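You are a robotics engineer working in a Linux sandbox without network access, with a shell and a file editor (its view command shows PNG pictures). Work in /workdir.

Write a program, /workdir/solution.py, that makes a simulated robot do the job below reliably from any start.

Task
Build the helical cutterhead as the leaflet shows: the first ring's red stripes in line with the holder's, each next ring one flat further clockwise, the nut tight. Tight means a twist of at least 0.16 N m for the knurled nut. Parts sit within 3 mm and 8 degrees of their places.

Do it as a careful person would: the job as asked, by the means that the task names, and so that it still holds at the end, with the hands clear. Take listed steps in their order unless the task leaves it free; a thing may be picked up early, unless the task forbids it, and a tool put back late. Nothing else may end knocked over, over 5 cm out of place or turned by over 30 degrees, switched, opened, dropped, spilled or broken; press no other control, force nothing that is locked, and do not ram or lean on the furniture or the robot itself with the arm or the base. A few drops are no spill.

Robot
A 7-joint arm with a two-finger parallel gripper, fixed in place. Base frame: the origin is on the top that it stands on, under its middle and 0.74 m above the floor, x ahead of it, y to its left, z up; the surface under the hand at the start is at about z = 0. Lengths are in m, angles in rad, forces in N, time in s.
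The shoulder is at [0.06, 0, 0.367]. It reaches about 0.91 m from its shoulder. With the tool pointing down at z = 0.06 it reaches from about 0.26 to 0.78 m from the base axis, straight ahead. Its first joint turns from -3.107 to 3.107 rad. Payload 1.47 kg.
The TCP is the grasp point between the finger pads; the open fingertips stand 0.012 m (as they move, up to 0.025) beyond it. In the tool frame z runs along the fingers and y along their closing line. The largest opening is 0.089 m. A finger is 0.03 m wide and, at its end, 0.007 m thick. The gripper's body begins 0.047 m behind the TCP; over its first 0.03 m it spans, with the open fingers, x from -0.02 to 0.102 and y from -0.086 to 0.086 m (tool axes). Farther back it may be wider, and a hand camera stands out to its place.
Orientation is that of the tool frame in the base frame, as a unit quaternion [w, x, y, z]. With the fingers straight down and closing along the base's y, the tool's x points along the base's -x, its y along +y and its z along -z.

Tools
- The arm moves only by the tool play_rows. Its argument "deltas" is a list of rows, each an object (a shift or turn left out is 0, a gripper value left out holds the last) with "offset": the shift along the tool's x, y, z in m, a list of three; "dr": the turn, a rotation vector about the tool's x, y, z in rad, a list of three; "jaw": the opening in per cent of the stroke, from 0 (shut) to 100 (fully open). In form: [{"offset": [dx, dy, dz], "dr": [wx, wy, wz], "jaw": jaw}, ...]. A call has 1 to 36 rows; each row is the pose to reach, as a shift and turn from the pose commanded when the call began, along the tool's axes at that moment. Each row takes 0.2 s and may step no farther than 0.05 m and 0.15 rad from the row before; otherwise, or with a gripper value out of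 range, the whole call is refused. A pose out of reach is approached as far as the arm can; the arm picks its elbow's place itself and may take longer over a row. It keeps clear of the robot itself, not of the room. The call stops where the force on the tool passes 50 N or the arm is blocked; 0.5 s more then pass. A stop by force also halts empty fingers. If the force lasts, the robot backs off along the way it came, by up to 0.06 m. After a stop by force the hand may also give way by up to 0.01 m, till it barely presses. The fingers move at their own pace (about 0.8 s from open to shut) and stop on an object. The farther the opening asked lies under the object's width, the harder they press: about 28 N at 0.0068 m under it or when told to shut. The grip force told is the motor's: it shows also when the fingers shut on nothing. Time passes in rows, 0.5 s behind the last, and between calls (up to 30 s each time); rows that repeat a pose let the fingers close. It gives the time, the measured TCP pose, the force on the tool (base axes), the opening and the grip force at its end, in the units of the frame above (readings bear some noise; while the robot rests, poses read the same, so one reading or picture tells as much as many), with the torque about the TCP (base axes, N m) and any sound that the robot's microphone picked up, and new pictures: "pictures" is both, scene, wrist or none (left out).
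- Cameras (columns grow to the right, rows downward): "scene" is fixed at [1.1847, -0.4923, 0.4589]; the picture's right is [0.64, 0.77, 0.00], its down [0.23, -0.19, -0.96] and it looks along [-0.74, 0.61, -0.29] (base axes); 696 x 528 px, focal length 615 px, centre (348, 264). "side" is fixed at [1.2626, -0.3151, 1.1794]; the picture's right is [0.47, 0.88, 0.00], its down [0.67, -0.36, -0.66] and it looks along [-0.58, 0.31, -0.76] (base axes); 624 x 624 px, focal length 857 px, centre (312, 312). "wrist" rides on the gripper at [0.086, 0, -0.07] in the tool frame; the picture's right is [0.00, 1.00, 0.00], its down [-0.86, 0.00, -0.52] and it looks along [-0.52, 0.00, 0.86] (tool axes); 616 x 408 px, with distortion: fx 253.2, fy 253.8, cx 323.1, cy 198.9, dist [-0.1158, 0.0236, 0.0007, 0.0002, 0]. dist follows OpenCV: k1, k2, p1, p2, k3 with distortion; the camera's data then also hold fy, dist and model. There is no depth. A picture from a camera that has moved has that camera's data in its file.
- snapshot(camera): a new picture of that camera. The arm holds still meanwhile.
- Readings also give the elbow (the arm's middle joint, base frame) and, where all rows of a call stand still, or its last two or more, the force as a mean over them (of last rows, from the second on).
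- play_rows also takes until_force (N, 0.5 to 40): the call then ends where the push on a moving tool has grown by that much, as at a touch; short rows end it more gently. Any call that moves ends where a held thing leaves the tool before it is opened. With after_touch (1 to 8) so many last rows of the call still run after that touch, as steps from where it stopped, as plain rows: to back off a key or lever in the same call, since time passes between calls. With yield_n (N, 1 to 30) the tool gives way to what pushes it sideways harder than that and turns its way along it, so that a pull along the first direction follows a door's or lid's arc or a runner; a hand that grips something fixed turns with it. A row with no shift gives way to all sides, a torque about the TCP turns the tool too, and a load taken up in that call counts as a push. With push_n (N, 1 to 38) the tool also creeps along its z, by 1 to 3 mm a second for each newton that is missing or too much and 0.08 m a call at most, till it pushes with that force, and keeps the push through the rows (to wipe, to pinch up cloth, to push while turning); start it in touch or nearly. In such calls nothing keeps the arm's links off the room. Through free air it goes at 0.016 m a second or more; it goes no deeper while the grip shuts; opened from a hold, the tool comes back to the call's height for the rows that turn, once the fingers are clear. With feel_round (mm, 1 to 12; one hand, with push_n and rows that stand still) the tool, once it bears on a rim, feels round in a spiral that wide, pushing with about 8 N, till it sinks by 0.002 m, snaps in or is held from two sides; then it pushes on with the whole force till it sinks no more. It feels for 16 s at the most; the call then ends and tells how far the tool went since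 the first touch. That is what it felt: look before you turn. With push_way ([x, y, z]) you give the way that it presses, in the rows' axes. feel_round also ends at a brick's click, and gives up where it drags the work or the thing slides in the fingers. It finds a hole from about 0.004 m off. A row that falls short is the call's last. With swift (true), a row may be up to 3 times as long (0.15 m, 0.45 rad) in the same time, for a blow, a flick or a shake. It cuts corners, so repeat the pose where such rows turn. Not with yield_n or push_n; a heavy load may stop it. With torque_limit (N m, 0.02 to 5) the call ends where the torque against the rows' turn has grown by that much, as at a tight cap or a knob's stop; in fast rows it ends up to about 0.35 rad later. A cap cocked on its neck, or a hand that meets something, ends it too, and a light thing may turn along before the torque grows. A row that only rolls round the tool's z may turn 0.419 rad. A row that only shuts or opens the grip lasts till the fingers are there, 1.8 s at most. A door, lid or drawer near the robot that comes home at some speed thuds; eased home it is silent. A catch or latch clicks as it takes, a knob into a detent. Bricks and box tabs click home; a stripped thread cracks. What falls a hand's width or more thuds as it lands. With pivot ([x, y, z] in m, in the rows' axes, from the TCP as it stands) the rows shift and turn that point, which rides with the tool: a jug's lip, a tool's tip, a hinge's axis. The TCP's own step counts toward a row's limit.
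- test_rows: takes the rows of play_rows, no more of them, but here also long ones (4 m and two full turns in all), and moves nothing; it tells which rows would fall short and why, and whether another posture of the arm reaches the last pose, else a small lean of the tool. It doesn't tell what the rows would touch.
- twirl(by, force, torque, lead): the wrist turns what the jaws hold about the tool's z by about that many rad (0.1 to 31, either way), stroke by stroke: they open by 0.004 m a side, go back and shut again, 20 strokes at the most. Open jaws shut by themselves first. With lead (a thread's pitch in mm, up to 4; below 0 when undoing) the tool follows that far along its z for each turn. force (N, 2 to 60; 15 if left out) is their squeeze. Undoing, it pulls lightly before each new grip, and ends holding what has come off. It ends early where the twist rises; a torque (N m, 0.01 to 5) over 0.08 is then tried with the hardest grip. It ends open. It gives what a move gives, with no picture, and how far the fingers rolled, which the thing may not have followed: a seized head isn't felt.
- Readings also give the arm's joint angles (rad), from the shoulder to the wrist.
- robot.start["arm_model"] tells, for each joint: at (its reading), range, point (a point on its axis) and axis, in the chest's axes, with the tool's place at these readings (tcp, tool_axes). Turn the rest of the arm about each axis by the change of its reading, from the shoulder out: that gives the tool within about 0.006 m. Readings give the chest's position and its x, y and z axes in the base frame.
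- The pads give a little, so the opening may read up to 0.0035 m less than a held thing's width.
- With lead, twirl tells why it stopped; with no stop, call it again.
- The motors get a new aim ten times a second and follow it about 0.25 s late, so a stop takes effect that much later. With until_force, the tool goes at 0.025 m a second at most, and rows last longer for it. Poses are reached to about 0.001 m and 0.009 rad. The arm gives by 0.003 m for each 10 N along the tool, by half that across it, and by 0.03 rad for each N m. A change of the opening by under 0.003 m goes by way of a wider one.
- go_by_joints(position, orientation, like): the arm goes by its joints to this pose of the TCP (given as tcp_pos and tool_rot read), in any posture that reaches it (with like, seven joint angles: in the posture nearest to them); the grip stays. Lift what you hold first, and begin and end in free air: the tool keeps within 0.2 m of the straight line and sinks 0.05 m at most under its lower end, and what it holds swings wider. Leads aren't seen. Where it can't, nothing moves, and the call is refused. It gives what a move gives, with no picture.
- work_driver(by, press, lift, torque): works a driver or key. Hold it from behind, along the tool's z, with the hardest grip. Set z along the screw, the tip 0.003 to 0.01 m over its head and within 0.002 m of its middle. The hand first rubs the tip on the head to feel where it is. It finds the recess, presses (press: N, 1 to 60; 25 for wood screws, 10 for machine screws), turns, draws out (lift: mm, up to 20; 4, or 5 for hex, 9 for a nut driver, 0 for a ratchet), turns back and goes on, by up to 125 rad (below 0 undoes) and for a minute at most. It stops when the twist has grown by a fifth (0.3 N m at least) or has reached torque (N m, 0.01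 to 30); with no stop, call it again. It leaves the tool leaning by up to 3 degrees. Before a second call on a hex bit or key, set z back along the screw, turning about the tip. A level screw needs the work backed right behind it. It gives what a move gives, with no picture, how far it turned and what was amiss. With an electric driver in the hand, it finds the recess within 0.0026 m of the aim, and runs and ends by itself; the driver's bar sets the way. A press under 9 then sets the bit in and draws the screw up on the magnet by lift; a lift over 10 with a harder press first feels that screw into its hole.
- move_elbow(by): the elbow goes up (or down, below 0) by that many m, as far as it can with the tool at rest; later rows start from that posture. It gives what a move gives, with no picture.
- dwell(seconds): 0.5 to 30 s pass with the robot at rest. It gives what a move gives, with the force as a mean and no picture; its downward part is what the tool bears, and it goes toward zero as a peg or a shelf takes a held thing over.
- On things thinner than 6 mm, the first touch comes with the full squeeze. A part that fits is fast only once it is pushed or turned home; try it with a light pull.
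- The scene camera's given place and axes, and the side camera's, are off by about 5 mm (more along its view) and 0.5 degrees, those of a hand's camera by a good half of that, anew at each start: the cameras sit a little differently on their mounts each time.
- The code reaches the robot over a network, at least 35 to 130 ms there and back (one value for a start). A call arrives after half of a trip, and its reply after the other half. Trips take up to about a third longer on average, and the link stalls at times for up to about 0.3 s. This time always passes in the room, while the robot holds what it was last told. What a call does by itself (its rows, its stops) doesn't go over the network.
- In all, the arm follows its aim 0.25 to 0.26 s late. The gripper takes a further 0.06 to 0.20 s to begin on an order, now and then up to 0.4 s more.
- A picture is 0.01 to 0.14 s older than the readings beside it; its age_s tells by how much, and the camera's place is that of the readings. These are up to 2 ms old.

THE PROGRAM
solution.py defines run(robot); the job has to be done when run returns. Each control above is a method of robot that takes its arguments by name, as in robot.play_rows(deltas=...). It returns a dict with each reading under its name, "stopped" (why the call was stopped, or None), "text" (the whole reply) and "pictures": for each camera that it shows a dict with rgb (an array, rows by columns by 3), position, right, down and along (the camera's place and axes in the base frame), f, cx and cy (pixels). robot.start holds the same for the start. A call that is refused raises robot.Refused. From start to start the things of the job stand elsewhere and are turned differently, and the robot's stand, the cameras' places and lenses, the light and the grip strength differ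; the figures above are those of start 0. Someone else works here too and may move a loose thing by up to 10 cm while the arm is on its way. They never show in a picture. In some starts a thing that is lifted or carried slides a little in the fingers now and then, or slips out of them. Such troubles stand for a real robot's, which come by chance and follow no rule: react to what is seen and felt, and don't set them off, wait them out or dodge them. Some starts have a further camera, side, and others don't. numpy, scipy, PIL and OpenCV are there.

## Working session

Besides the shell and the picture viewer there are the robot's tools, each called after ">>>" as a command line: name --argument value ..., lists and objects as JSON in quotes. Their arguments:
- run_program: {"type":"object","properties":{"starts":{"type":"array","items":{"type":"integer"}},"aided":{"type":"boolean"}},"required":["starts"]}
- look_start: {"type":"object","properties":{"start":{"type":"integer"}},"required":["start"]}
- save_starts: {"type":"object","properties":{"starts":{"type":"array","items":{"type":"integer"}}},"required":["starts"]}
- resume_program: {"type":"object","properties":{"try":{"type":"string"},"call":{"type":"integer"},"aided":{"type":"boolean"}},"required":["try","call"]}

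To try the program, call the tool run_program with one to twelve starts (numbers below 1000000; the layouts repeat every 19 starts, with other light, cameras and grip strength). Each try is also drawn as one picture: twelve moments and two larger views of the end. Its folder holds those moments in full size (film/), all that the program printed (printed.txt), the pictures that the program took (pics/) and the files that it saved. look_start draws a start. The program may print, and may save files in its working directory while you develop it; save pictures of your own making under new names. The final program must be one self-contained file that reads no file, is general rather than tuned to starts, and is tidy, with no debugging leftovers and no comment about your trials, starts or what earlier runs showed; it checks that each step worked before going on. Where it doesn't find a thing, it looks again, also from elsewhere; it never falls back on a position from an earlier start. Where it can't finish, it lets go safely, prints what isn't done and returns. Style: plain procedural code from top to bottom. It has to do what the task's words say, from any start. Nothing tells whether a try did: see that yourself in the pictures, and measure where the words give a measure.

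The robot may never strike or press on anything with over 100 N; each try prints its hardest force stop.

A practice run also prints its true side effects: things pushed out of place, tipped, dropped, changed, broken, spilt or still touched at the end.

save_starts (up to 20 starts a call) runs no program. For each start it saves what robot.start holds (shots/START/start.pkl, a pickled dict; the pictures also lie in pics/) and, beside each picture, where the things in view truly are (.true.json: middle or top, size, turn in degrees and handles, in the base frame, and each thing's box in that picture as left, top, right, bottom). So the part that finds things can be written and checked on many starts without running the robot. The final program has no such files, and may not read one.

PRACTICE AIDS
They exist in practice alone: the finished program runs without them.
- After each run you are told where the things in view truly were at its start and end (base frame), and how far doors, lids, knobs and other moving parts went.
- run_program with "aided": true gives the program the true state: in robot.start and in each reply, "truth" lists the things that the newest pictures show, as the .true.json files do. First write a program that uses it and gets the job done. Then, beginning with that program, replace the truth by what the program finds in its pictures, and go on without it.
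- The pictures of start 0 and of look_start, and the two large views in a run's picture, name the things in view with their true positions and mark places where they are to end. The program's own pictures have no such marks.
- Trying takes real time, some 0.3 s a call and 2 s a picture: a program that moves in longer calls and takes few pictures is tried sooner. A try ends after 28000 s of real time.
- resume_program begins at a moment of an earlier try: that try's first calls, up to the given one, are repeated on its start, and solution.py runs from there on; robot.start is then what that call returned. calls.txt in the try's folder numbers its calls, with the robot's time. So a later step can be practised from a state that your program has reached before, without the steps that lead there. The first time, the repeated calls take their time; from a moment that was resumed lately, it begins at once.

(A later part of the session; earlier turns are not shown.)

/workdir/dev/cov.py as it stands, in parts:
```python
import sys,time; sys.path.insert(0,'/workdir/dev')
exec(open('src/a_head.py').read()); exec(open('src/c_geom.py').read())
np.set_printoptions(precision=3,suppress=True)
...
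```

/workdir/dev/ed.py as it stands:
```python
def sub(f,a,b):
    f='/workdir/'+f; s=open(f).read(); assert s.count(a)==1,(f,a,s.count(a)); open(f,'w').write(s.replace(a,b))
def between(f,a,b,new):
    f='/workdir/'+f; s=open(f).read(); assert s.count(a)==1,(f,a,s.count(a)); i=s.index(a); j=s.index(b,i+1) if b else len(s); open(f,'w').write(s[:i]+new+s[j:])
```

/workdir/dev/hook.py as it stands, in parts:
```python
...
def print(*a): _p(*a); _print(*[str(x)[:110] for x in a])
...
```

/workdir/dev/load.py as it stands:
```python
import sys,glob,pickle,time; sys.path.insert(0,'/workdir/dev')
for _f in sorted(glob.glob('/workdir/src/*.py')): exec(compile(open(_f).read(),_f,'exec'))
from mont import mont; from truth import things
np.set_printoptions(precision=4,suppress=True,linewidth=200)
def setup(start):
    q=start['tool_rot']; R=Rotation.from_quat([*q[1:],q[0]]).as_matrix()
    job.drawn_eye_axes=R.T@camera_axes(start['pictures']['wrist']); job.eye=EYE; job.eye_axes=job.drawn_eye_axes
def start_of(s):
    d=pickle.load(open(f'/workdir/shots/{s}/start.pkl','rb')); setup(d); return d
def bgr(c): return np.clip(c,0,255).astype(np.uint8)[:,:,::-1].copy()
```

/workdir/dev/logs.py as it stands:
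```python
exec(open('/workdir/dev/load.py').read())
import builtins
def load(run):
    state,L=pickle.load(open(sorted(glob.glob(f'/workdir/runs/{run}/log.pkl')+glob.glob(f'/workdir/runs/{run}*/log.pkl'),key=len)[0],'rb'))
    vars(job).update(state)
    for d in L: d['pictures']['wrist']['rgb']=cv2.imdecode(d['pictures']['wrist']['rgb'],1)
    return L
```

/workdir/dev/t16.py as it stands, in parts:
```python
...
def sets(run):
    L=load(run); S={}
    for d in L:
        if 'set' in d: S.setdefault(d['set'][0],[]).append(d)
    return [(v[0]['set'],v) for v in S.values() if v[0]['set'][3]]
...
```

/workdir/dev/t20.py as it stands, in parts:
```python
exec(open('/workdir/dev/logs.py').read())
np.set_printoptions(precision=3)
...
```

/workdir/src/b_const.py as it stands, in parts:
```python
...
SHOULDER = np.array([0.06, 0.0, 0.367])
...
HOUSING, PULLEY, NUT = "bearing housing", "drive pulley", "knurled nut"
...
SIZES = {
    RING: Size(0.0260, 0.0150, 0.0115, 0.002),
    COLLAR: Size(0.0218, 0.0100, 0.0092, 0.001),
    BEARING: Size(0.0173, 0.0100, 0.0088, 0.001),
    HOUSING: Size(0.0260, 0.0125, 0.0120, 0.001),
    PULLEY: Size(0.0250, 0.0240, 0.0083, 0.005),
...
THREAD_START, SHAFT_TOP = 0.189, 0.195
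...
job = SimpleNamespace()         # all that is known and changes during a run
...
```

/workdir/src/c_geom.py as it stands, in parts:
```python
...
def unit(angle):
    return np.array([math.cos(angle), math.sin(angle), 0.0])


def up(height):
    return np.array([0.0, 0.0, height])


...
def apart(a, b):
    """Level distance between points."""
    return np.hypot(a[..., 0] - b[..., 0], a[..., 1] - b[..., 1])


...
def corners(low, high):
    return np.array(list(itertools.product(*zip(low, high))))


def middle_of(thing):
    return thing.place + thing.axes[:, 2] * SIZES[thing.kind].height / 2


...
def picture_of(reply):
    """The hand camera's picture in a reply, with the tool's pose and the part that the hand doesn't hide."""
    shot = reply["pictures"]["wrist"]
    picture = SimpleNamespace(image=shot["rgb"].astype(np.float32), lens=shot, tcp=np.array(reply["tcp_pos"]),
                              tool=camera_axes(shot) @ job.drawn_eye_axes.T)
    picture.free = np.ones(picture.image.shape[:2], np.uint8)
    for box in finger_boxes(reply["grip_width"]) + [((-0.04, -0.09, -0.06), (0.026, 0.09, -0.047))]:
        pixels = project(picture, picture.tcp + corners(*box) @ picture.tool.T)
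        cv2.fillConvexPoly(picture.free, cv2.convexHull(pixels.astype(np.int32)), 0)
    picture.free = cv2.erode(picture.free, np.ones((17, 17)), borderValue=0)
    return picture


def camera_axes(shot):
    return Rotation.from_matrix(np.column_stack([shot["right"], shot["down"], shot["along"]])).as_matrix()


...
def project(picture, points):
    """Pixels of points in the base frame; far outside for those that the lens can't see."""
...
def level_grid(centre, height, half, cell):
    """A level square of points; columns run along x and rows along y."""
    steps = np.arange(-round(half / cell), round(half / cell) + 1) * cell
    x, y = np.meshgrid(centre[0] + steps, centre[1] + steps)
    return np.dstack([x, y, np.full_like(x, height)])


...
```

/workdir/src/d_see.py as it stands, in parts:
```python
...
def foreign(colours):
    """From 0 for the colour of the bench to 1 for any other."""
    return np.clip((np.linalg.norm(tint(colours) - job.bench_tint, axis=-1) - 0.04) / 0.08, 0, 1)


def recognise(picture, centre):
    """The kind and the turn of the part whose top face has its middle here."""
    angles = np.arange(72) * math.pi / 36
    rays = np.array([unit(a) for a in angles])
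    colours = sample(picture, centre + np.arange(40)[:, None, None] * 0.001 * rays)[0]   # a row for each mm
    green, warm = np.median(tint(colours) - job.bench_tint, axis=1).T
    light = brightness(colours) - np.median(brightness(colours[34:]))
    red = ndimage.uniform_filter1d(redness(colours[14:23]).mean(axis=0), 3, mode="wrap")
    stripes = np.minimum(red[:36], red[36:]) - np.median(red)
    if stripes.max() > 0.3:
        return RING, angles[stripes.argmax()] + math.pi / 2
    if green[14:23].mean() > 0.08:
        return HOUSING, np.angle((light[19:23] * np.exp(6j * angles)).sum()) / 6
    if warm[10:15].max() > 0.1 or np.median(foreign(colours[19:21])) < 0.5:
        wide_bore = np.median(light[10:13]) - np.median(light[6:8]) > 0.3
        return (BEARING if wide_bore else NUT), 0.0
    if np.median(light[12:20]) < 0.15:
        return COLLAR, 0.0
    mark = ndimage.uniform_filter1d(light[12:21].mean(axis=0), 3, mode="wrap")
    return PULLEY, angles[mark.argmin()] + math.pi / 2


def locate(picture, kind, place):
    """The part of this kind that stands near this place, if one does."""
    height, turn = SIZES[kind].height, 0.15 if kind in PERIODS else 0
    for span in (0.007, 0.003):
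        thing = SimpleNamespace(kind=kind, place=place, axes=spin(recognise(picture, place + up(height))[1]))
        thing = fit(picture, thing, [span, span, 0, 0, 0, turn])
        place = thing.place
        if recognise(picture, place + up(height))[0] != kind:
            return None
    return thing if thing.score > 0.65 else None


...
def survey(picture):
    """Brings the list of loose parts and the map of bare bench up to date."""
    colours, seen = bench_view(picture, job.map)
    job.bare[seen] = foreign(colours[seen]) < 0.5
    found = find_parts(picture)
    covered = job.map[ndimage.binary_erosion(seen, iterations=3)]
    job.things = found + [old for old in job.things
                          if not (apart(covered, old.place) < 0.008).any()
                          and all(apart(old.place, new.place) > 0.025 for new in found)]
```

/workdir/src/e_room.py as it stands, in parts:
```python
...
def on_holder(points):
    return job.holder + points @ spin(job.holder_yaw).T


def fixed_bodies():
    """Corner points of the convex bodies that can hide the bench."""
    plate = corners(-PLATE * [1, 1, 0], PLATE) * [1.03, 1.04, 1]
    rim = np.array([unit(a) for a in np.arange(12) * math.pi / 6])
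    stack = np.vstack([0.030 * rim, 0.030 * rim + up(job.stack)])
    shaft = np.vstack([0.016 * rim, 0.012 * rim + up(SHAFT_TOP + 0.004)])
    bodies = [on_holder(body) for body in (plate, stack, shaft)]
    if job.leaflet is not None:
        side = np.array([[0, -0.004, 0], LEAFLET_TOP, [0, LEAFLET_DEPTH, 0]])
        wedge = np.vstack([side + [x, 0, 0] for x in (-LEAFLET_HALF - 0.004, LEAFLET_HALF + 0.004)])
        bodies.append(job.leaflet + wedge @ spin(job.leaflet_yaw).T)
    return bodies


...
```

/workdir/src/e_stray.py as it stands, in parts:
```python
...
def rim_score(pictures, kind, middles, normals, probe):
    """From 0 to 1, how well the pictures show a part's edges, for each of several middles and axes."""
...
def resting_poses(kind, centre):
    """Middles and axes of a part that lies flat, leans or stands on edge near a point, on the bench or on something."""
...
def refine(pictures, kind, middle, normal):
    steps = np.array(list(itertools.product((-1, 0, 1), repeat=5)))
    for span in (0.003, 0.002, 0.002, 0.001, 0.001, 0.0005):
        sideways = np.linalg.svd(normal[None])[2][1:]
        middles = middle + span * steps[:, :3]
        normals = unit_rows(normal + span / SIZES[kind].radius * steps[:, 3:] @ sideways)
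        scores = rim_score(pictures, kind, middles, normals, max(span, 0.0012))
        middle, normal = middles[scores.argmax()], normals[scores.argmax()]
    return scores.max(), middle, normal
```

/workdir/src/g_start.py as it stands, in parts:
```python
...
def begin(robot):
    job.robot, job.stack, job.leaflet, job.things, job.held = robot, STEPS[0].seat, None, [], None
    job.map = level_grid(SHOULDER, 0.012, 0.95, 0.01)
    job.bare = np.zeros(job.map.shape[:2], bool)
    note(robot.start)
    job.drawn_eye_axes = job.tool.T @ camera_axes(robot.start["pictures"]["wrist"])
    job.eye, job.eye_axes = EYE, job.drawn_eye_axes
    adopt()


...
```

```bash
cd /workdir && grep -h width runs/019*/dev.txt | tr '\n' ' '; echo; grep -c "isn't seen on its seat" runs/01[346]*/dev.txt | grep -v ':0'; grep -n -B12 -A12 "pulley isn't seen" runs/016_start0/dev.txt | cut -c1-200
```

```text
width 0.0519 width 0.0517 width 0.0518 width 0.0519 width 0.0301 width 0.0435 width 0.0435 width 0.0349 width 0.0346 width 0.052 width 0.0522 width 0.052 width 0.0516 width 0.0297 width 0.0295 width 0.0434 width 0.0432 width 0.0351 width 0.0345 width 0.0523 width 0.0522 width 0.0517 width 0.0517 width 0.0001 width 0.0437 width 0.0437 width 0.0348 width 0.0342 width 0.0506 width 0.0492 width 0.0519 width 0.0515 width 0.0297 width 0.0297 width 0.044 width 0.043 width 0.0351 width 0.0522 width 0.0524 width 0.0517 width 0.0516 width 0.0491 width 0.0495 width 0.0297 width 0.0438 width 0.0433 width 0.0348 width 0.0349 
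runs/013_start17/dev.txt:7
runs/016_start0/dev.txt:1
86-[270 443s] pre drive pulley [795.5  52.    0.5] yaw -34 score 0.97 rel 0.00 lean 0.15 err [-0.5 -0.   0.5] tilt 0 yaw 1.1
87-[274 448s] grip drive pulley [795.5  51.4   0.5] yaw -35 score 0.90 rel 0.00 lean 0.15 err [-0.5 -0.6  0.5] tilt 0 yaw -0.1
88-[283 462s] hover drive pulley [670.4  50.3   0.5] yaw -34 score 1.00 rel -0.00 lean 0.26 err [0.4 0.3 0.5] tilt 0 yaw 0.1
89-[287 468s] pre drive pulley [670.1  49.6   0.5] yaw -34 score 0.97 rel 0.02 lean 0.00 err [ 0.1 -0.4  0.5] tilt 0 yaw 0.1
90-[291 473s] grip drive pulley [669.5  49.3   0.5] yaw -34 score 0.93 rel 0.02 lean 0.00 err [-0.5 -0.7  0.5] tilt 0 yaw -0.5
91-[295 479s] held drive pulley [480.7 190.1 215.2] yaw 0 score 0.96 rel 0.28 lean 0.00 err [-0.3 -1.   0.2] tilt 0 yaw 0.3
92-[300 486s] press 0.0194 push [ 0.5  0.4 -0.3] F [-0.4  0.5 -1.4] w 0.0492
93-[304 490s] press 0.0154 push [-4.  -1.7  8.9] F [-4.3 -2.1  8.6] w 0.0492
94-[308 495s] press 0.0155 push [-0.5  0.6  6.2] F [-0.3  0.7  6. ] w 0.0492
95-[312 499s] press 0.0155 push [ 0.2 -0.7  7.8] F [ 0.3 -0.3  8.2] w 0.0492
96-[313 500s] down 0.0135 F [ 2.7  0.4 -0.9] w 0.0492
97-[317 505s] seat drive pulley [480.1 190.  169.1] yaw -1 score 0.65 rel -0.42 lean 0.00 err [-0.9  0.   0.1] tilt 6 yaw 0.6
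98:Setback: the drive pulley isn't seen on its seat.
99-[317 505s] setback F [ 0.  -0.2  0.4] w 0.0611
100-[322 509s] seat drive pulley [480.1 190.  168.7] yaw -2 score 0.65 rel -0.42 lean 0.00 err [-0.9  0.  -0.3] tilt 6 yaw -0.4
101-[329 518s] held drive pulley [481.3 189.1 214.5] yaw 2 score 0.65 rel -0.38 lean 0.00 err [-0.8  0.1 -0.5] tilt 5 yaw 1.2
102-[334 526s] press 0.0100 push [-3.7 -2.4  3.7] F [-2.2 -2.3  3.3] w 0.0494
103-[338 530s] press 0.0054 push [-0.1  0.3 -0. ] F [-0.5  0.4 -0.7] w 0.0494
104-[340 532s] down -0.0000 F [-1.4 -0.3  3.2] w 0.0494
105-[344 535s] seat drive pulley [480.1 190.  156.5] yaw 0 score 0.90 rel -0.42 lean 0.00 err [0.1 0.  1.5] tilt 0 yaw 0.0
106-[346 539s] hover knurled nut [706.8 159.7   0.5] yaw 0 score 1.00 rel 0.00 lean 0.28 err [-0.2 -0.3  0. ] tilt 0
107-[350 546s] pre knurled nut [706.3 159.3   0.5] yaw 0 score 0.97 rel -0.07 lean 0.00 err [-0.7 -0.7  0. ] tilt 0
108-[354 551s] grip knurled nut [706.5 158.9   0.5] yaw 0 score 0.90 rel -0.07 lean 0.00 err [-0.5 -0.1  0. ] tilt 0
109-[358 558s] held knurled nut [480.8 189.8 215.1] yaw 14 score 0.90 rel -0.00 lean 0.00 err [-0.2 -0.2  0.6] tilt 0
110-[363 564s] press 0.0019 push [-0.3 -0.3  0.5] F [ 0.  -0.6 -0.5] w 0.0297
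```

```bash
cd /workdir && cat > dev/t21.py <<'EOF'
exec(open('/workdir/dev/logs.py').read())
np.set_printoptions(precision=2)
R={}
for f in sorted(glob.glob('/workdir/runs/01[346]*/dev.txt')):
    for l in open(f):
        w=l.split()
        if len(w)>3 and w[2] in ('hover','pre','grip','held','seat') and 'score' in w and 'tilt 90' not in l:
            R.setdefault((w[2],w[4]),[]).append(float(w[w.index('score')+1]))
for k,v in sorted(R.items()): print(k,len(v),np.percentile(v,[0,5,50]))
EOF
python3 dev/t21.py; grep -h "pulley" runs/01[346]*/dev.txt | grep -E "held|seat" | cut -c1-160; grep -h -B1 -A3 "press" runs/01[346]*/dev.txt | grep -E "press|down" | cut -c1-120 | head -80
```

```text
('grip', 'bearing') 21 [0.88 0.88 0.94]
('grip', 'collar') 23 [0.8  0.83 0.87]
('grip', 'housing') 21 [0.83 0.84 0.88]
('grip', 'nut') 24 [0.86 0.87 0.93]
('grip', 'pulley') 28 [0.71 0.82 0.92]
('grip', 'ring') 169 [0.81 0.86 0.96]
('held', 'bearing') 19 [0.83 0.83 0.92]
('held', 'collar') 18 [0.82 0.82 0.85]
('held', 'housing') 19 [0.74 0.75 0.84]
('held', 'nut') 18 [0.84 0.85 0.89]
('held', 'pulley') 20 [0.65 0.77 0.88]
('held', 'ring') 133 [0.81 0.84 0.92]
('hover', 'bearing') 21 [0.97 0.97 0.99]
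('hover', 'collar') 23 [0.85 0.86 0.9 ]
('hover', 'housing') 21 [0.86 0.86 0.88]
('hover', 'nut') 24 [0.99 0.99 1.  ]
('hover', 'pulley') 28 [0.93 0.94 0.98]
('hover', 'ring') 176 [0.99 0.99 1.  ]
('pre', 'bearing') 21 [0.97 0.97 0.98]
('pre', 'collar') 23 [0.86 0.87 0.91]
('pre', 'housing') 21 [0.87 0.88 0.9 ]
('pre', 'nut') 25 [0.39 0.93 0.97]
('pre', 'pulley') 28 [0.78 0.9  0.97]
('pre', 'ring') 169 [0.9  0.96 0.99]
('seat', 'bearing') 19 [0.96 0.97 0.99]
('seat', 'collar') 19 [0.79 0.79 0.83]
('seat', 'housing') 19 [0.75 0.75 0.84]
('seat', 'nut') 18 [0.78 0.83 0.89]
('seat', 'pulley') 35 [0.65 0.74 0.92]
('seat', 'ring') 133 [0.87 0.91 0.93]
[302 476s] held drive pulley [530.1 140.4 213.3] yaw 0 score 0.94 rel 1.66 lean 0.00 err [0.1 0.5 0.3] tilt 0 yaw 0.1
[309 484s] seat drive pulley [530.  140.  154.6] yaw 8 score 0.91 rel 1.66 lean 0.00 err [-0.   0.  -0.4] tilt 0 yaw 8.0
Setback: the drive pulley isn't seen on its seat.
[313 488s] seat drive pulley [530.  140.  154.6] yaw 14 score 0.92 rel 1.66 lean 0.00 err [-0.   0.  -0.4] tilt 0 yaw 13.8
[322 499s] seat drive pulley [530.  140.  154.9] yaw 8 score 0.91 rel 1.66 lean 0.00 err [-0.   0.  -0.1] tilt 0 yaw 8.1
Setback: the drive pulley isn't seen on its seat.
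[326 502s] seat drive pulley [530.  140.  154.9] yaw 18 score 0.91 rel 1.66 lean 0.00 err [-0.   0.  -0.1] tilt 0 yaw 18.0
[335 514s] seat drive pulley [530.  140.  155.2] yaw 8 score 0.92 rel 1.66 lean 0.00 err [-0.   0.   0.2] tilt 0 yaw 7.6
Setback: the drive pulley isn't seen on its seat.
[339 517s] seat drive pulley [530.  140.  154.9] yaw 14 score 0.92 rel 1.66 lean 0.00 err [-0.   0.  -0.1] tilt 0 yaw 13.8
[348 529s] seat drive pulley [530. 140. 155.] yaw 13 score 0.92 rel 1.66 lean 0.00 err [-0.  0.  0.] tilt 0 yaw 12.9
Setback: the drive pulley isn't seen on its seat.
[352 532s] seat drive pulley [530.  140.  155.1] yaw 10 score 0.92 rel 1.66 lean 0.00 err [-0.   0.   0.1] tilt 0 yaw 9.5
[361 544s] seat drive pulley [530.  140.  155.3] yaw 14 score 0.92 rel 1.66 lean 0.00 err [-0.   0.   0.3] tilt 0 yaw 14.2
Setback: the drive pulley isn't seen on its seat.
[365 547s] seat drive pulley [530. 140. 155.] yaw 9 score 0.92 rel 1.66 lean 0.00 err [-0.  0.  0.] tilt 0 yaw 9.1
[374 558s] seat drive pulley [530.  140.  154.9] yaw 9 score 0.92 rel 1.66 lean 0.00 err [-0.   0.  -0.1] tilt 0 yaw 8.8
Setback: the drive pulley isn't seen on its seat.
[378 562s] seat drive pulley [530.  140.  154.9] yaw 9 score 0.92 rel 1.66 lean 0.00 err [-0.   0.  -0.1] tilt 0 yaw 8.8
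[387 573s] seat drive pulley [530.  140.  155.3] yaw 9 score 0.92 rel 1.66 lean 0.00 err [-0.   0.   0.3] tilt 0 yaw 9.2
Setback: the drive pulley isn't seen on its seat.
[391 577s] seat drive pulley [530.  140.  155.3] yaw 15 score 0.92 rel 1.66 lean 0.00 err [-0.   0.   0.3] tilt 0 yaw 15.2
[400 588s] seat drive pulley [530.  140.  155.1] yaw 7 score 0.92 rel 1.66 lean 0.00 err [-0.   0.   0.1] tilt 0 yaw 6.8
[357 573s] held drive pulley [ 444.3 -289.   211.5] yaw 135 score 0.84 rel 2.32 lean 0.00 err [ 0.4 -0.9  0.5] tilt 1 yaw 0.3
[368 585s] seat drive pulley [ 445.1 -290.1  154.9] yaw 136 score 0.85 rel 2.32 lean 0.00 err [ 0.1 -0.1 -0.1] tilt 0 yaw 0.8
[379 595s] held drive pulley [ 239.3 -328.2  215.1] yaw -90 score 0.83 rel 2.29 lean 0.00 err [ 0.4 -0.2  0.1] tilt 1 yaw -0.4
[394 612s] seat drive pulley [ 240.  -330.2  155.1] yaw -89 score 0.92 rel 2.29 lean 0.00 err [-0.  -0.2  0.1] tilt 0 yaw -0.1
[306 494s] held drive pulley [481.8 241.3 212.2] yaw 0 score 0.90 rel -2.26 lean 0.00 err [-0.1  0.4  0.2] tilt 0 yaw 0.2
[315 504s] seat drive pulley [479.8 239.6 156.6] yaw -2 score 0.83 rel -2.27 lean 0.00 err [-0.2 -0.4  1.6] tilt 0 yaw -1.5
[308 510s] held drive pulley [479.3 338.7 213. ] yaw -0 score 0.94 rel 1.24 lean 0.00 err [ 0.3 -0.3  0. ] tilt 0 yaw -0.2
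[315 522s] seat drive pulley [479.9 340.1 155.6] yaw -0 score 0.88 rel -0.68 lean 0.00 err [-0.1  0.1  0.6] tilt 0 yaw -0.4
[286 469s] held drive pulley [528.9 140.9 215.8] yaw 0 score 0.87 rel -0.82 lean 0.00 err [-0.1 -0.2 -0.2] tilt 0 yaw -0.8
[295 481s] seat drive pulley [530.1 140.2 155.5] yaw 1 score 0.93 rel -0.29 lean 0.00 err [0.1 0.2 0.5] tilt 0 yaw -0.3
[309 502s] held drive pulley [528.7 139.2 213.4] yaw 0 score 0.87 rel -2.39 lean 0.00 err [-0.3  0.2  0.4] tilt 1 yaw 0.2
[320 518s] seat drive pulley [529.8 140.1 155.4] yaw -0 score 0.87 rel -0.29 lean 0.00 err [-0.2  0.1  0.4] tilt 0 yaw -0.1
[338 567s] held drive pulley [480.8 239.5 214.3] yaw 0 score 0.90 rel -1.55 lean 0.00 err [-0.2 -0.5  0.3] tilt 1 yaw 0.2
[349 581s] seat drive pulley [480.3 239.8 155.7] yaw 0 score 0.90 rel -0.52 lean 0.00 err [ 0.3 -0.2  0.7] tilt 0 yaw 0.5
[349 535s] held drive pulley [480.2 190.3 215.7] yaw 1 score 0.93 rel -1.84 lean 0.00 err [0.2 0.3 0.7] tilt 1 yaw 0.5
[360 550s] seat drive pulley [480.  190.3 155.1] yaw -0 score 0.91 rel -0.42 lean 0.00 err [-0.   0.3  0.1] tilt 0 yaw -0.2
[317 495s] held drive pulley [480.6 239.9 217.3] yaw -1 score 0.87 rel 2.10 lean 0.00 err [ 0.6 -0.   0.3] tilt 0 yaw -0.6
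[324 508s] seat drive pulley [480.2 239.9 156.5] yaw 0 score 0.87 rel -0.52 lean 0.00 err [ 0.2 -0.1  1.5] tilt 0 yaw -0.8
[295 479s] held drive pulley [480.7 190.1 215.2] yaw 0 score 0.96 rel 0.28 lean 0.00 err [-0.3 -1.   0.2] tilt 0 yaw 0.3
[317 505s] seat drive pulley [480.1 190.  169.1] yaw -1 score 0.65 rel -0.42 lean 0.00 err [-0.9  0.   0.1] tilt 6 yaw 0.6
Setback: the drive pulley isn't seen on its seat.
[322 509s] seat drive pulley [480.1 190.  168.7] yaw -2 score 0.65 rel -0.42 lean 0.00 err [-0.9  0.  -0.3] tilt 6 yaw -0.4
[329 518s] held drive pulley [481.3 189.1 214.5] yaw 2 score 0.65 rel -0.38 lean 0.00 err [-0.8  0.1 -0.5] tilt 5 yaw 1.2
[344 535s] seat drive pulley [480.1 190.  156.5] yaw 0 score 0.90 rel -0.42 lean 0.00 err [0.1 0.  1.5] tilt 0 yaw 0.0
[312 493s] held drive pulley [479.4 337.2 215.6] yaw 0 score 0.90 rel -2.24 lean 0.00 err [-0.7  0.2 -0.4] tilt 0 yaw 0.5
[319 504s] seat drive pulley [480.3 339.7 155.1] yaw 0 score 0.78 rel -0.68 lean 0.00 err [ 0.3 -0.3  0.1] tilt 0 yaw 0.1
[371 589s] held drive pulley [377.2 338.6 216.5] yaw -0 score 0.88 rel -1.34 lean 0.00 err [-0.8  0.6  0.5] tilt 1 yaw -0.1
[384 605s] seat drive pulley [380.2 340.  155.9] yaw 1 score 0.94 rel -0.82 lean 0.00 err [0.2 0.  0.9] tilt 0 yaw 0.6
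[287 446s] held drive pulley [429.6 337.8 216.7] yaw -0 score 0.85 rel 1.70 lean 0.00 err [-0.5  0.7 -0.3] tilt 1 yaw -0.2
[298 463s] seat drive pulley [430.4 340.4 155.1] yaw 1 score 0.85 rel -0.74 lean 0.00 err [0.4 0.4 0.1] tilt 0 yaw -0.0
[379 574s] held drive pulley [501.6  21.5 213.7] yaw -135 score 0.92 rel -1.35 lean 0.00 err [-0.4  0.5 -0.3] tilt 0 yaw -0.8
[392 593s] seat drive pulley [502.3  21.2 155.4] yaw -134 score 0.94 rel 0.74 lean 0.00 err [0.3 0.2 0.4] tilt 0 yaw -0.3
[314 491s] held drive pulley [429.5 340.  216.7] yaw 0 score 0.78 rel -1.26 lean 0.00 err [-0.5  0.1  0.7] tilt 1 yaw -0.6
[323 502s] seat drive pulley [429.7 340.2 155.4] yaw -0 score 0.86 rel -0.74 lean 0.00 err [-0.3  0.2  0.4] tilt 0 yaw -1.1
[382 602s] held drive pulley [480.9 190.  214.5] yaw 1 score 0.83 rel -2.37 lean 0.00 err [-0.2  0.1  0.5] tilt 0 yaw 0.7
[391 616s] seat drive pulley [480.1 189.7 155.4] yaw -0 score 0.84 rel -0.42 lean 0.00 err [ 0.1 -0.3  0.4] tilt 0 yaw -0.2
[339 547s] held drive pulley [480.9 339.4 216.5] yaw 0 score 0.84 rel -1.01 lean 0.00 err [-1.1  0.4 -0.5] tilt 1 yaw -0.8
[350 561s] seat drive pulley [479.9 339.8 155.4] yaw 2 score 0.93 rel -0.68 lean 0.00 err [-0.1 -0.2  0.4] tilt 0 yaw 0.5
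[305 501s] held drive pulley [340.  170.  216.3] yaw -90 score 0.96 rel -0.19 lean 0.00 err [-1.   0.   0.3] tilt 0 yaw 0.6
[320 521s] seat drive pulley [339.9 170.  155.8] yaw -91 score 0.96 rel 1.02 lean 0.00 err [-0.1  0.   0.8] tilt 0 yaw -0.8
[197 324s] press 0.0005 push [ 0.4 -0.1  0.1] F [-0.2 -0.5 -1.3] w 0.0519
[199 325s] down 0.0049 F [ 0.  -0.8 -1.9] w 0.0519
[222 356s] press 0.0019 push [ 0.6 -1.3  5. ] F [ 1.  -2.3  3.3] w 0.0435
[222 356s] down -0.0001 F [ 1.  -2.3  3.3] w 0.0435
[266 420s] press 0.0022 push [-0.9  0.6  4.4] F [-0.9  0.   4. ] w 0.0515
[266 420s] down 0.0002 F [-0.9  0.   4. ] w 0.0515
[282 464s] press 0.0020 push [ 2.4 -0.2  3.6] F [3.  0.7 1.8] w 0.0435
[282 464s] down -0.0000 F [3.  0.7 1.8] w 0.0435
[311 505s] press 0.0020 push [ 2.7 -0.1  2.1] F [2.1 0.1 2.5] w 0.0350
[313 507s] down 0.0001 F [-0.9 -0.9  3.9] w 0.0350
[338 543s] press 0.0025 push [-0.   1.2  4. ] F [0.  0.2 3.6] w 0.0516
[338 543s] down 0.0005 F [0.  0.2 3.6] w 0.0516
[362 580s] press 0.0018 push [ 2.6 -0.7  3.1] F [2.5 0.  1.7] w 0.0496
[364 581s] down -0.0002 F [-0.7 -0.1  2.5] w 0.0496
[404 638s] press 0.0018 push [ 0.6 -0.8  0.5] F [ 0.2 -1.   0.6] w 0.0299
[408 642s] press 0.0018 push [-1.   2.6  3.5] F [-0.9  1.9  2.9] w 0.0299
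[410 644s] down -0.0002 F [ 3.  -0.1  1.3] w 0.0299
[131 222s] press -0.0006 push [-0.1 -0.   0. ] F [-0.7  0.1 -1.1] w 0.0518
[131 222s] down 0.0502 F [-0.7  0.1 -1.1] w 0.0518
[177 291s] press 0.0009 push [-1.3  0.1 -0.7] F [-1.7  0.9 -2.9] w 0.0520
[179 292s] down 0.0347 F [ 0.6  0.1 -1.6] w 0.0520
[264 427s] press 0.0008 push [-0.3  0.2 -0.8] F [ 0.6  0.6 -1. ] w 0.0520
[264 427s] down 0.0078 F [ 0.6  0.6 -1. ] w 0.0520
[287 460s] press 0.0159 push [-2.8  1.6  1.5] F [-1.7  2.2 -0.9] w 0.0437
[289 463s] down 0.0001 F [-2.1  0.5  3.9] w 0.0437
[312 495s] press 0.0023 push [-0.4  0.7  2.9] F [0.  0.1 2.2] w 0.0349
[312 495s] down 0.0003 F [0.  0.1 2.2] w 0.0349
[335 527s] press 0.0088 push [0.4 0.3 0.5] F [-0.7 -1.  -1.6] w 0.0516
[339 532s] press 0.0027 push [-1.3  1.3  7.2] F [-1.6  1.2  6.5] w 0.0516
[339 532s] down 0.0007 F [-1.6  1.2  6.5] w 0.0516
[384 602s] press 0.0017 push [-2.5  2.2  4.4] F [-3.3  3.3  3.3] w 0.0490
[388 606s] press 0.0019 push [-3.2  2.   7.4] F [-3.1  1.7  7.1] w 0.0490
[390 608s] down -0.0001 F [1.6 1.1 5.9] w 0.0490
[414 644s] press 0.0015 push [-0.4  1.   3.4] F [-0.2  1.8  3.1] w 0.0294
[414 644s] down -0.0005 F [-0.2  1.8  3.1] w 0.0294
[237 396s] press 0.0017 push [-0.8 -0.1  1.1] F [-0.6 -0.1 -0.5] w 0.0440
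[237 396s] down -0.0003 F [-0.6 -0.1 -0.5] w 0.0440
[260 428s] press 0.0018 push [-0.6 -1.   2.9] F [-0.6 -0.4  2.3] w 0.0344
[260 428s] down -0.0002 F [-0.6 -0.4  2.3] w 0.0344
[283 461s] press 0.0026 push [-2.4 -0.9  5.8] F [-2.4 -0.4  3.5] w 0.0517
[287 465s] press 0.0024 push [-1.4 -0.2  5.1] F [-1.  -1.4  4.1] w 0.0517
[287 465s] down 0.0004 F [-1.  -1.4  4.1] w 0.0517
[311 500s] press 0.0021 push [ 0.3 -0.2  3.8] F [ 0.7 -0.2  4.1] w 0.0500
[311 500s] down 0.0001 F [ 0.7 -0.2  4.1] w 0.0500
[267 449s] press 0.0016 push [-0.7 -0.7  3. ] F [-1.2 -0.5  2.2] w 0.0343
[267 449s] down -0.0004 F [-1.2 -0.5  2.2] w 0.0343
[290 484s] press 0.0024 push [-0.9 -1.1  3.2] F [-1.  -0.5  3.1] w 0.0514
[290 484s] down 0.0004 F [-1.  -0.5  3.1] w 0.0514
[334 546s] press 0.0011 push [-0.4 -0.1  3.1] F [-0.8 -0.1  2.9] w 0.0297
[334 546s] down -0.0009 F [-0.8 -0.1  2.9] w 0.0297
[68 137s] press 0.0006 push [-0.3 -0.2 -0.1] F [-0.9  0.1 -1.8] w 0.0520
[68 137s] down 0.0813 F [-0.9  0.1 -1.8] w 0.0520
[200 347s] press 0.0020 push [-0.4 -1.9  5.8] F [-1.  -2.3  4.5] w 0.0432
[200 347s] down 0.0000 F [-1.  -2.3  4.5] w 0.0432
[225 382s] press 0.0017 push [2.4 0.2 3.8] F [ 1.8 -0.8  3.7] w 0.0345
[225 382s] down -0.0003 F [ 1.8 -0.8  3.7] w 0.0345
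[249 416s] press 0.0022 push [-1.6 -0.8  5.7] F [-1.8 -1.8  5.3] w 0.0518
[249 416s] down 0.0002 F [-1.8 -1.8  5.3] w 0.0518
[291 476s] press 0.0019 push [-0.5 -2.2  4.9] F [-0.7 -1.8  5. ] w 0.0500
[291 476s] down -0.0001 F [-0.7 -1.8  5. ] w 0.0500
[317 509s] press 0.0013 push [-0.9 -0.5  3.7] F [-2.   0.5  2.2] w 0.0296
[317 509s] down -0.0007 F [-2.   0.5  2.2] w 0.0296
[267 443s] press 0.0019 push [-1.5  0.   5.2] F [-0.7  0.1  5.2] w 0.0345
[267 443s] down -0.0001 F [-0.7  0.1  5.2] w 0.0345
[290 475s] press 0.0021 push [-1.9 -0.4  5.2] F [-1.5 -0.8  4.8] w 0.0518
[290 475s] down 0.0001 F [-1.5 -0.8  4.8] w 0.0518
[314 509s] press 0.0019 push [-2.7 -2.3  6. ] F [-2.7 -2.5  5. ] w 0.0499
[316 510s] down 0.0000 F [ 1.7 -1.9  4. ] w 0.0499
[339 544s] press 0.0014 push [ 0.1 -0.3  0.7] F [ 0.2  0.2 -0.5] w 0.0298
[339 544s] down -0.0006 F [ 0.2  0.2 -0.5] w 0.0298
[69 136s] press 0.0008 push [-1.7 -2.9  0.9] F [-1.4 -2.8 -0.4] w 0.0519
[71 138s] down 0.0827 F [ 0.7  2.3 -0.7] w 0.0519
[135 239s] press 0.0118 push [-4.3 -3.2  8.1] F [-3.2 -2.5  6.3] w 0.0517
[137 241s] down 0.0437 F [-0.5  0.1 -1.2] w 0.0517
[250 439s] press 0.0022 push [-0.8 -0.7  3.3] F [-0.8 -0.2  3.1] w 0.0434
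[250 439s] down 0.0002 F [-0.8 -0.2  3.1] w 0.0434
[274 473s] press 0.0027 push [ 0.2 -2.3  6.3] F [ 1.1 -2.2  5.8] w 0.0349
[274 473s] down 0.0007 F [ 1.1 -2.2  5.8] w 0.0349
[297 505s] press 0.0056 push [-1.3 -0.7 -0.4] F [-1.2 -1.  -1.3] w 0.0518
[301 510s] press 0.0025 push [-3.6 -1.7  6.3] F [-3.3 -1.5  4.7] w 0.0518
```

```bash
cd /workdir && cp -r src src_bak4 && cat > dev/e1.py <<'EOF'
exec(open('/workdir/dev/ed.py').read())
# strict top faces
sub('src/d_see.py','''    """The kind and the turn of the part whose top face has its middle here."""''',
 '''    """The kind and the turn of the part whose top face has its middle here; no kind if its marks are missing."""''')
sub('src/d_see.py','''        return HOUSING, np.angle((light[19:23] * np.exp(6j * angles)).sum()) / 6
''','''        screws = (light[19:23] * np.exp(6j * angles)).mean()
        return (HOUSING if abs(screws) > 0.035 else None), np.angle(screws) / 6
''')
sub('src/d_see.py','''    return PULLEY, angles[mark.argmin()] + math.pi / 2
''','''    return (PULLEY if np.median(mark) - mark.min() > 0.2 else None), angles[mark.argmin()] + math.pi / 2
''')
sub('src/d_see.py','''        if recognise(picture, place + up(height))[0] != kind:
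            return None
    return thing if thing.score > 0.65 else None
''','''        seen = recognise(picture, place + up(height))[0]
        if seen not in (kind, None):
            return None
    return thing if seen == kind and thing.score > 0.65 else None
''')
sub('src/d_see.py','''    job.bare[seen] = foreign(colours[seen]) < 0.5
''','''    job.bare[seen], job.mapped[seen] = foreign(colours[seen]) < 0.5, True
''')
sub('src/d_see.py','''    rim = np.array([unit(a) for a in np.arange(12) * math.pi / 6])
    stack = np.vstack([0.030 * rim, 0.030 * rim + up(job.stack)])
    shaft = np.vstack([0.016 * rim, 0.012 * rim + up(SHAFT_TOP + 0.004)])
    bodies = [on_holder(body) for body in (plate, stack, shaft)]
''','''    bodies = [on_holder(plate), *spindle()]
''')
sub('src/d_see.py','''def fixed_bodies():
''','''def spindle():
    """Points round the stack and round the shaft."""
    return [job.holder + cylinder(0.030, job.stack), job.holder + cylinder(0.013, SHAFT_TOP + 0.004)]


def fixed_bodies():
''')
sub('src/c_geom.py','''def middle_of(thing):
''','''def cylinder(radius, height):
    return np.array([radius * unit(k * math.pi / 6) + up(z) for k in range(12) for z in (0, height)])


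def middle_of(thing):
''')
sub('src/c_geom.py','''        pixels = project(picture, picture.tcp + corners(*box) @ picture.tool.T)
        cv2.fillConvexPoly(picture.free, cv2.convexHull(pixels.astype(np.int32)), 0)
''','''        hide(picture, picture.tcp + corners(*box) @ picture.tool.T)
''')
sub('src/c_geom.py','''def camera_axes(shot):
''','''def hide(picture, body):
    cv2.fillConvexPoly(picture.free, cv2.convexHull(project(picture, body).astype(np.int32)), 0)


def camera_axes(shot):
''')
sub('src/g_start.py','''    job.bare = np.zeros(job.map.shape[:2], bool)
''','''    job.bare, job.mapped = np.zeros((2, *job.map.shape[:2]), bool)
''')
sub('src/e_stray.py','''    return scores.max(), middle, normal''','''    return scores.max(), middle, normal


def well_seen():
    """The loose parts whose outlines leave no doubt that they stand on the bench."""
    return [thing for thing in job.things if thing.score > 0.84]


def spot_stray(pictures, kind, centre):
    """The score, the middle and the axis of the best match for a part in any pose near a point."""
    known = [thing.place + cylinder(SIZES[thing.kind].radius + 0.003, SIZES[thing.kind].height)
             for thing in well_seen() if apart(thing.place, centre) < 0.15]
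    for picture, body in itertools.product(pictures, spindle() + known):
        hide(picture, body)
    guesses = []
    for middles, normals in resting_poses(kind, centre):
        scores = rim_score(pictures, kind, middles, normals, 0.0025)
        guesses.append((scores.max(), middles[scores.argmax()], normals[scores.argmax()]))
    guesses.sort(key=lambda guess: -guess[0])
    return max((refine(pictures, kind, *guess[1:]) for guess in guesses[:12]), key=lambda match: match[0])


def suspects():
    """Places where a part may lie unrecognised: patches that aren't bare bench, and the holder's plate."""
    odd = job.mapped & ~job.bare
    for thing in well_seen():
        odd &= apart(job.map, thing.place) > SIZES[thing.kind].radius + 0.015
    labels, count = ndimage.label(odd, np.ones((3, 3)))
    patches = [job.map[labels == label] for label in range(1, count + 1)]
    places = [patch.mean(axis=0) for patch in patches if 3 <= len(patch) <= 80]
    return places + [on_holder(np.array([x, y, 0])) for x in (-0.04, 0.04) for y in (-0.03, 0.03)]''')
EOF
python3 dev/e1.py && cat > dev/t22.py <<'EOF'
exec(open('/workdir/dev/t16.py').read().split("if __name__")[0])
rng=np.random.default_rng(0)
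for run in sys.argv[1:]:
    for (n0,kind,place,t),ds in sets(run):
        job.stack=ds[0]['stack']; job.things=[]; job.map=level_grid(SHOULDER, 0.012, 0.95, 0.01); job.bare,job.mapped=np.zeros((2,*job.map.shape[:2]),bool)
        P=[picture_of(d) for d in ds]; t0=time.time(); survey(P[0])
        c=np.array(t['centre']); centre=c+[*rng.uniform(-.03,.03,2),0]
        S=suspects()[:-4]; near=[x for x in job.things if apart(x.place,c)<0.02]
        s,m,n=spot_stray(P,kind,centre); t1=time.time()
        ok=np.linalg.norm(m-c)<0.005 and abs(math.degrees(math.acos(abs(n[2])))-min(t['tilt'],180-t['tilt']))<10
        for p in P: hide(p,c-up(0.027)+cylinder(0.03,0.054) if 10<t['tilt']<170 else c-up(0.012)+cylinder(0.031,0.024))
        s2,m2,n2=spot_stray(P,kind,centre)
        print(run[4:].ljust(8),n0,kind[-7:].ljust(7),'z%2.0f t%3d'%(c[2]*1000,t['tilt']),len(P),'| %.2f'%s,'' if ok else 'WRONG %s'%((m-c)*1000).round(),'| absent %.2f hd %.2f'%(s2,apart(m2,job.holder)),'| suspects',len(S),'%.0f'%(1000*min([apart(x,c) for x in S],default=9)),'hd %.2f'%apart(c,job.holder),[(x.kind[-6:],round(float(x.score),2)) for x in near],'%.1f'%(t1-t0),flush=True)
EOF
(python3 dev/t22.py 019_start1 019_start7 019_start17 > /tmp/a.txt & python3 dev/t22.py 019_start9 019_start11 > /tmp/b.txt; wait); cat /tmp/a.txt /tmp/b.txt
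```

```text
Traceback (most recent call last):
  File "/workdir/dev/e1.py", line 23, in <module>
    sub('src/d_see.py','''    rim = np.array([unit(a) for a in np.arange(12) * math.pi / 6])
    ~~~^^^^^^^^^^^^^^^^^^^^^^^^^^^^^^^^^^^^^^^^^^^^^^^^^^^^^^^^^^^^^^^^^^^^^^^^^^^^^^^^^^^^^
  File "<string>", line 2, in sub
AssertionError: ('/workdir/src/d_see.py', '    rim = np.array([unit(a) for a in np.arange(12) * math.pi / 6])\n    stack = np.vstack([0.030 * rim, 0.030 * rim + up(job.stack)])\n    shaft = np.vstack([0.016 * rim, 0.012 * rim + up(SHAFT_TOP + 0.004)])\n    bodies = [on_holder(body) for body in (plate, stack, shaft)]\n', 0)
python3.13: can't open file '/workdir/dev/t22.py': [Errno 2] No such file or directory
python3.13: can't open file '/workdir/dev/t22.py': [Errno 2] No such file or directory
```

```bash
cd /workdir && cp src_bak4/*.py src/ && grep -l "def fixed_bodies" src/*.py && python3 - <<'EOF'
s=open('dev/e1.py').read()
s=s.replace("sub('src/d_see.py','''    rim = np","sub('src/e_room.py','''    rim = np").replace("sub('src/d_see.py','''def fixed_bodies","sub('src/e_room.py','''def fixed_bodies")
open('dev/e1.py','w').write(s)
EOF
python3 dev/e1.py && cat > dev/t22.py <<'EOF'
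exec(open('/workdir/dev/t16.py').read().split("if __name__")[0])
rng=np.random.default_rng(0)
for run in sys.argv[1:]:
    for (n0,kind,place,t),ds in sets(run):
        job.stack=ds[0]['stack']; job.things=[]; job.map=level_grid(SHOULDER, 0.012, 0.95, 0.01); job.bare,job.mapped=np.zeros((2,*job.map.shape[:2]),bool)
        P=[picture_of(d) for d in ds]; t0=time.time(); survey(P[0])
        c=np.array(t['centre']); centre=c+[*rng.uniform(-.03,.03,2),0]
        S=suspects()[:-4]; near=[x for x in job.things if apart(x.place,c)<0.02]
        s,m,n=spot_stray(P,kind,centre); t1=time.time()
        ok=np.linalg.norm(m-c)<0.005 and abs(math.degrees(math.acos(abs(n[2])))-min(t['tilt'],180-t['tilt']))<10
        for p in P: hide(p,c-up(0.027)+cylinder(0.03,0.054) if 10<t['tilt']<170 else c-up(0.012)+cylinder(0.031,0.024))
        s2,m2,n2=spot_stray(P,kind,centre)
        print(run[4:].ljust(8),n0,kind[-7:].ljust(7),'z%2.0f t%3d'%(c[2]*1000,t['tilt']),len(P),'| %.2f'%s,'' if ok else 'WRONG %s'%((m-c)*1000).round(),'| absent %.2f hd %.2f'%(s2,apart(m2,job.holder)),'| suspects',len(S),'%.0f'%(1000*min([apart(x,c) for x in S],default=9)),'hd %.2f'%apart(c,job.holder),[(x.kind[-6:],round(float(x.score),2)) for x in near],'%.1f'%(t1-t0),flush=True)
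EOF
(python3 dev/t22.py 019_start1 019_start7 019_start17 > /tmp/a.txt & python3 dev/t22.py 019_start9 019_start11 > /tmp/b.txt; wait); cat /tmp/a.txt /tmp/b.txt
```

```text
src/e_room.py
start1   59 er ring z26 t 90 5 | 0.72  | absent 0.12 hd 0.20 | suspects 4 1 hd 0.22 [] 4.7
start1   85 er ring z 8 t180 5 | 0.74  | absent 0.14 hd 0.14 | suspects 3 1 hd 0.22 [('pulley', 0.7)] 5.0
start1   130 housing z26 t 90 5 | 0.81  | absent 0.39 hd 0.23 | suspects 3 2 hd 0.30 [] 4.3
start1   159 housing z 7 t180 5 | 0.77  | absent 0.33 hd 0.25 | suspects 3 1 hd 0.31 [] 4.6
start1   231 led nut z 7 t  0 5 | 0.36 WRONG [ 67. -46.  24.] | absent 0.37 hd 0.27 | suspects 3 112 hd 0.22 [('ed nut', 1.0)] 4.9
start1   279  collar z22 t 90 5 | 0.86  | absent 0.22 hd 0.28 | suspects 4 4 hd 0.33 [] 4.2
start1   305  collar z 5 t180 5 | 0.46 WRONG [-44. -94.  14.] | absent 0.46 hd 0.46 | suspects 2 112 hd 0.39 [('collar', 0.9)] 4.9
start1   370 bearing z18 t 90 3 | 0.69  | absent 0.20 hd 0.22 | suspects 2 155 hd 0.27 [] 3.2
start7   59 er ring z25 t 90 5 | 0.72  | absent 0.16 hd 0.29 | suspects 2 5 hd 0.30 [] 4.5
start7   85 er ring z 8 t180 5 | 0.73  | absent 0.20 hd 0.19 | suspects 4 0 hd 0.27 [('pulley', 0.74)] 4.7
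start7   131 housing z26 t 90 5 | 0.78  | absent 0.34 hd 0.07 | suspects 6 3 hd 0.18 [] 4.8
start7   158 housing z 7 t180 5 | 0.75  | absent 0.28 hd 0.23 | suspects 4 1 hd 0.17 [] 4.3
start7   219 led nut z15 t 90 5 | 0.88  | absent 0.62 hd 0.16 | suspects 7 5 hd 0.17 [('ed nut', 0.7)] 4.3
start7   245 led nut z 7 t180 5 | 0.29 WRONG [103.  89.   9.] | absent 0.29 hd 0.26 | suspects 2 175 hd 0.15 [('ed nut', 1.0)] 4.2
start7   291  collar z22 t 90 5 | 0.84  | absent 0.18 hd 0.25 | suspects 3 4 hd 0.35 [] 4.2
start17  59 er ring z26 t 90 5 | 0.72  | absent 0.12 hd 0.22 | suspects 3 1 hd 0.22 [('ed nut', 0.69)] 4.4
start17  85 er ring z 8 t180 5 | 0.74  | absent 0.16 hd 0.26 | suspects 2 4 hd 0.26 [('pulley', 0.73)] 4.4
start17  131 housing z26 t 90 5 | 0.79  | absent 0.36 hd 0.24 | suspects 3 2 hd 0.14 [] 4.5
start17  158 housing z 7 t180 5 | 0.76  | absent 0.46 hd 0.06 | suspects 2 2 hd 0.16 [] 4.5
start17  214 led nut z 7 t  0 5 | 0.58 WRONG [40. 46.  2.] | absent 0.57 hd 0.06 | suspects 3 185 hd 0.12 [('ed nut', 0.99)] 4.4
start17  264  collar z22 t 90 1 | 0.64 WRONG [-0. -0. -9.] | absent 0.38 hd 0.29 | suspects 5 1 hd 0.35 [] 1.3
start17  281  collar z 5 t180 5 | 0.37 WRONG [ 74. -78.  28.] | absent 0.37 hd 0.42 | suspects 3 156 hd 0.35 [('collar', 0.91)] 4.6
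start17  328 bearing z17 t 90 5 | 0.75  | absent 0.46 hd 0.07 | suspects 3 105 hd 0.15 [] 5.0
start17  358 bearing z 5 t180 5 | 0.31 WRONG [-3.  2. -2.] | absent 0.16 hd 0.22 | suspects 3 126 hd 0.23 [('earing', 0.99)] 5.1
start17  503 er ring z24 t  0 5 | 0.68  | absent 0.51 hd 0.05 | suspects 4 190 hd 0.05 [] 4.7
start17  535 er ring z24 t  0 5 | 0.68  | absent 0.53 hd 0.05 | suspects 5 94 hd 0.05 [] 4.9
start9   60 er ring z26 t 90 5 | 0.73  | absent 0.11 hd 0.22 | suspects 5 3 hd 0.23 [] 4.7
start9   86 er ring z 8 t180 5 | 0.75  | absent 0.13 hd 0.25 | suspects 3 0 hd 0.26 [('pulley', 0.77)] 4.8
start9   135 housing z26 t 90 3 | 0.76  | absent 0.49 hd 0.07 | suspects 3 0 hd 0.18 [] 3.4
start9   157 housing z 7 t180 3 | 0.71  | absent 0.15 hd 0.11 | suspects 5 5 hd 0.18 [] 3.7
start9   198  pulley z25 t 90 5 | 0.56  | absent 0.28 hd 0.29 | suspects 3 2 hd 0.36 [('ed nut', 0.76)] 4.9
start9   224  pulley z12 t180 5 | 0.79  | absent 0.32 hd 0.46 | suspects 4 2 hd 0.38 [] 4.6
start9   286 led nut z 7 t  0 5 | 0.57 WRONG [-47. -90.  -1.] | absent 0.57 hd 0.27 | suspects 4 113 hd 0.24 [('ed nut', 1.0)] 4.8
start9   333  collar z22 t 90 5 | 0.82  | absent 0.20 hd 0.23 | suspects 4 0 hd 0.18 [] 4.6
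start9   359  collar z 5 t180 5 | 0.42 WRONG [ 46. -70.  17.] | absent 0.42 hd 0.25 | suspects 4 104 hd 0.16 [('collar', 0.89)] 5.1
start9   406 bearing z18 t 90 5 | 0.73  | absent 0.59 hd 0.20 | suspects 4 5 hd 0.27 [] 5.0
start9   437 bearing z 5 t180 2 | 0.44 WRONG [-101.  -87.   23.] | absent 0.44 hd 0.44 | suspects 3 126 hd 0.34 [('earing', 1.0)] 3.0
start9   468 er ring z18 t 26 5 | 0.74  | absent 0.61 hd 0.05 | suspects 5 10 hd 0.07 [] 5.2
start9   498  collar z21 t180 5 | 0.83  | absent 0.59 hd 0.02 | suspects 5 138 hd 0.05 [] 4.6
start9   529 er ring z18 t154 5 | 0.74  | absent 0.60 hd 0.06 | suspects 4 14 hd 0.09 [('pulley', 0.74)] 4.1
start9   571 er ring z 8 t180 5 | 0.73  | absent 0.64 hd 0.05 | suspects 6 2 hd 0.08 [('pulley', 0.73)] 3.9
start9   603 er ring z17 t 22 5 | 0.57 WRONG [45. 45.  3.] | absent 0.54 hd 0.05 | suspects 7 115 hd 0.08 [('r ring', 0.99)] 4.6
start9   636 er ring z 8 t180 5 | 0.74  | absent 0.74 hd 0.14 | suspects 6 30 hd 0.10 [('pulley', 0.71)] 4.3
start9   689 er ring z24 t  0 5 | 0.68  | absent 0.61 hd 0.03 | suspects 6 107 hd 0.05 [] 5.0
start9   741 er ring z24 t  0 5 | 0.68  | absent 0.68 hd 0.08 | suspects 5 102 hd 0.05 [] 4.9
start11  59 er ring z26 t 90 5 | 0.73  | absent 0.14 hd 0.21 | suspects 2 1 hd 0.26 [] 4.1
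start11  85 er ring z 8 t180 5 | 0.76  | absent 0.14 hd 0.29 | suspects 2 2 hd 0.30 [('pulley', 0.74)] 4.3
start11  131 housing z26 t 90 5 | 0.83  | absent 0.37 hd 0.28 | suspects 4 0 hd 0.19 [] 4.6
start11  163 housing z 7 t180 5 | 0.76  | absent 0.16 hd 0.23 | suspects 4 4 hd 0.28 [] 4.4
start11  222 led nut z15 t 90 5 | 0.89  | absent 0.39 hd 0.24 | suspects 6 1 hd 0.17 [('ed nut', 0.71)] 4.5
start11  249 led nut z 7 t180 5 | 0.21 WRONG [-1.  5. -5.] | absent 0.22 hd 0.09 | suspects 3 113 hd 0.20 [('ed nut', 1.0)] 4.6
start11  300  collar z22 t 90 3 | 0.79  | absent 0.53 hd 0.29 | suspects 3 4 hd 0.33 [] 2.8
start11  323  collar z 5 t180 3 | 0.19 WRONG [ 7. -1.  3.] | absent 0.20 hd 0.30 | suspects 4 184 hd 0.38 [('collar', 0.9)] 2.7
start11  367 bearing z18 t 90 5 | 0.76  | absent 0.37 hd 0.24 | suspects 5 1 hd 0.14 [] 4.6
start11  396 bearing z 5 t180 5 | 0.49 WRONG [-75.  68.   0.] | absent 0.49 hd 0.07 | suspects 4 197 hd 0.17 [('earing', 1.0)] 4.1
start11  426 er ring z 8 t180 4 | 0.75  | absent 0.55 hd 0.21 | suspects 4 2 hd 0.16 [('pulley', 0.72)] 3.2
start11  454 er ring z24 t  0 5 | 0.69  | absent 0.63 hd 0.03 | suspects 3 159 hd 0.05 [] 4.3
start11  487 er ring z25 t 90 3 | 0.71  | absent 0.48 hd 0.07 | suspects 5 2 hd 0.13 [] 2.8
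start11  560 er ring z 8 t180 5 | 0.75  | absent 0.75 hd 0.13 | suspects 5 2 hd 0.13 [('pulley', 0.66)] 4.2
start11  613 er ring z39 t  0 5 | 0.69  | absent 0.62 hd 0.05 | suspects 5 102 hd 0.05 [] 4.3
```

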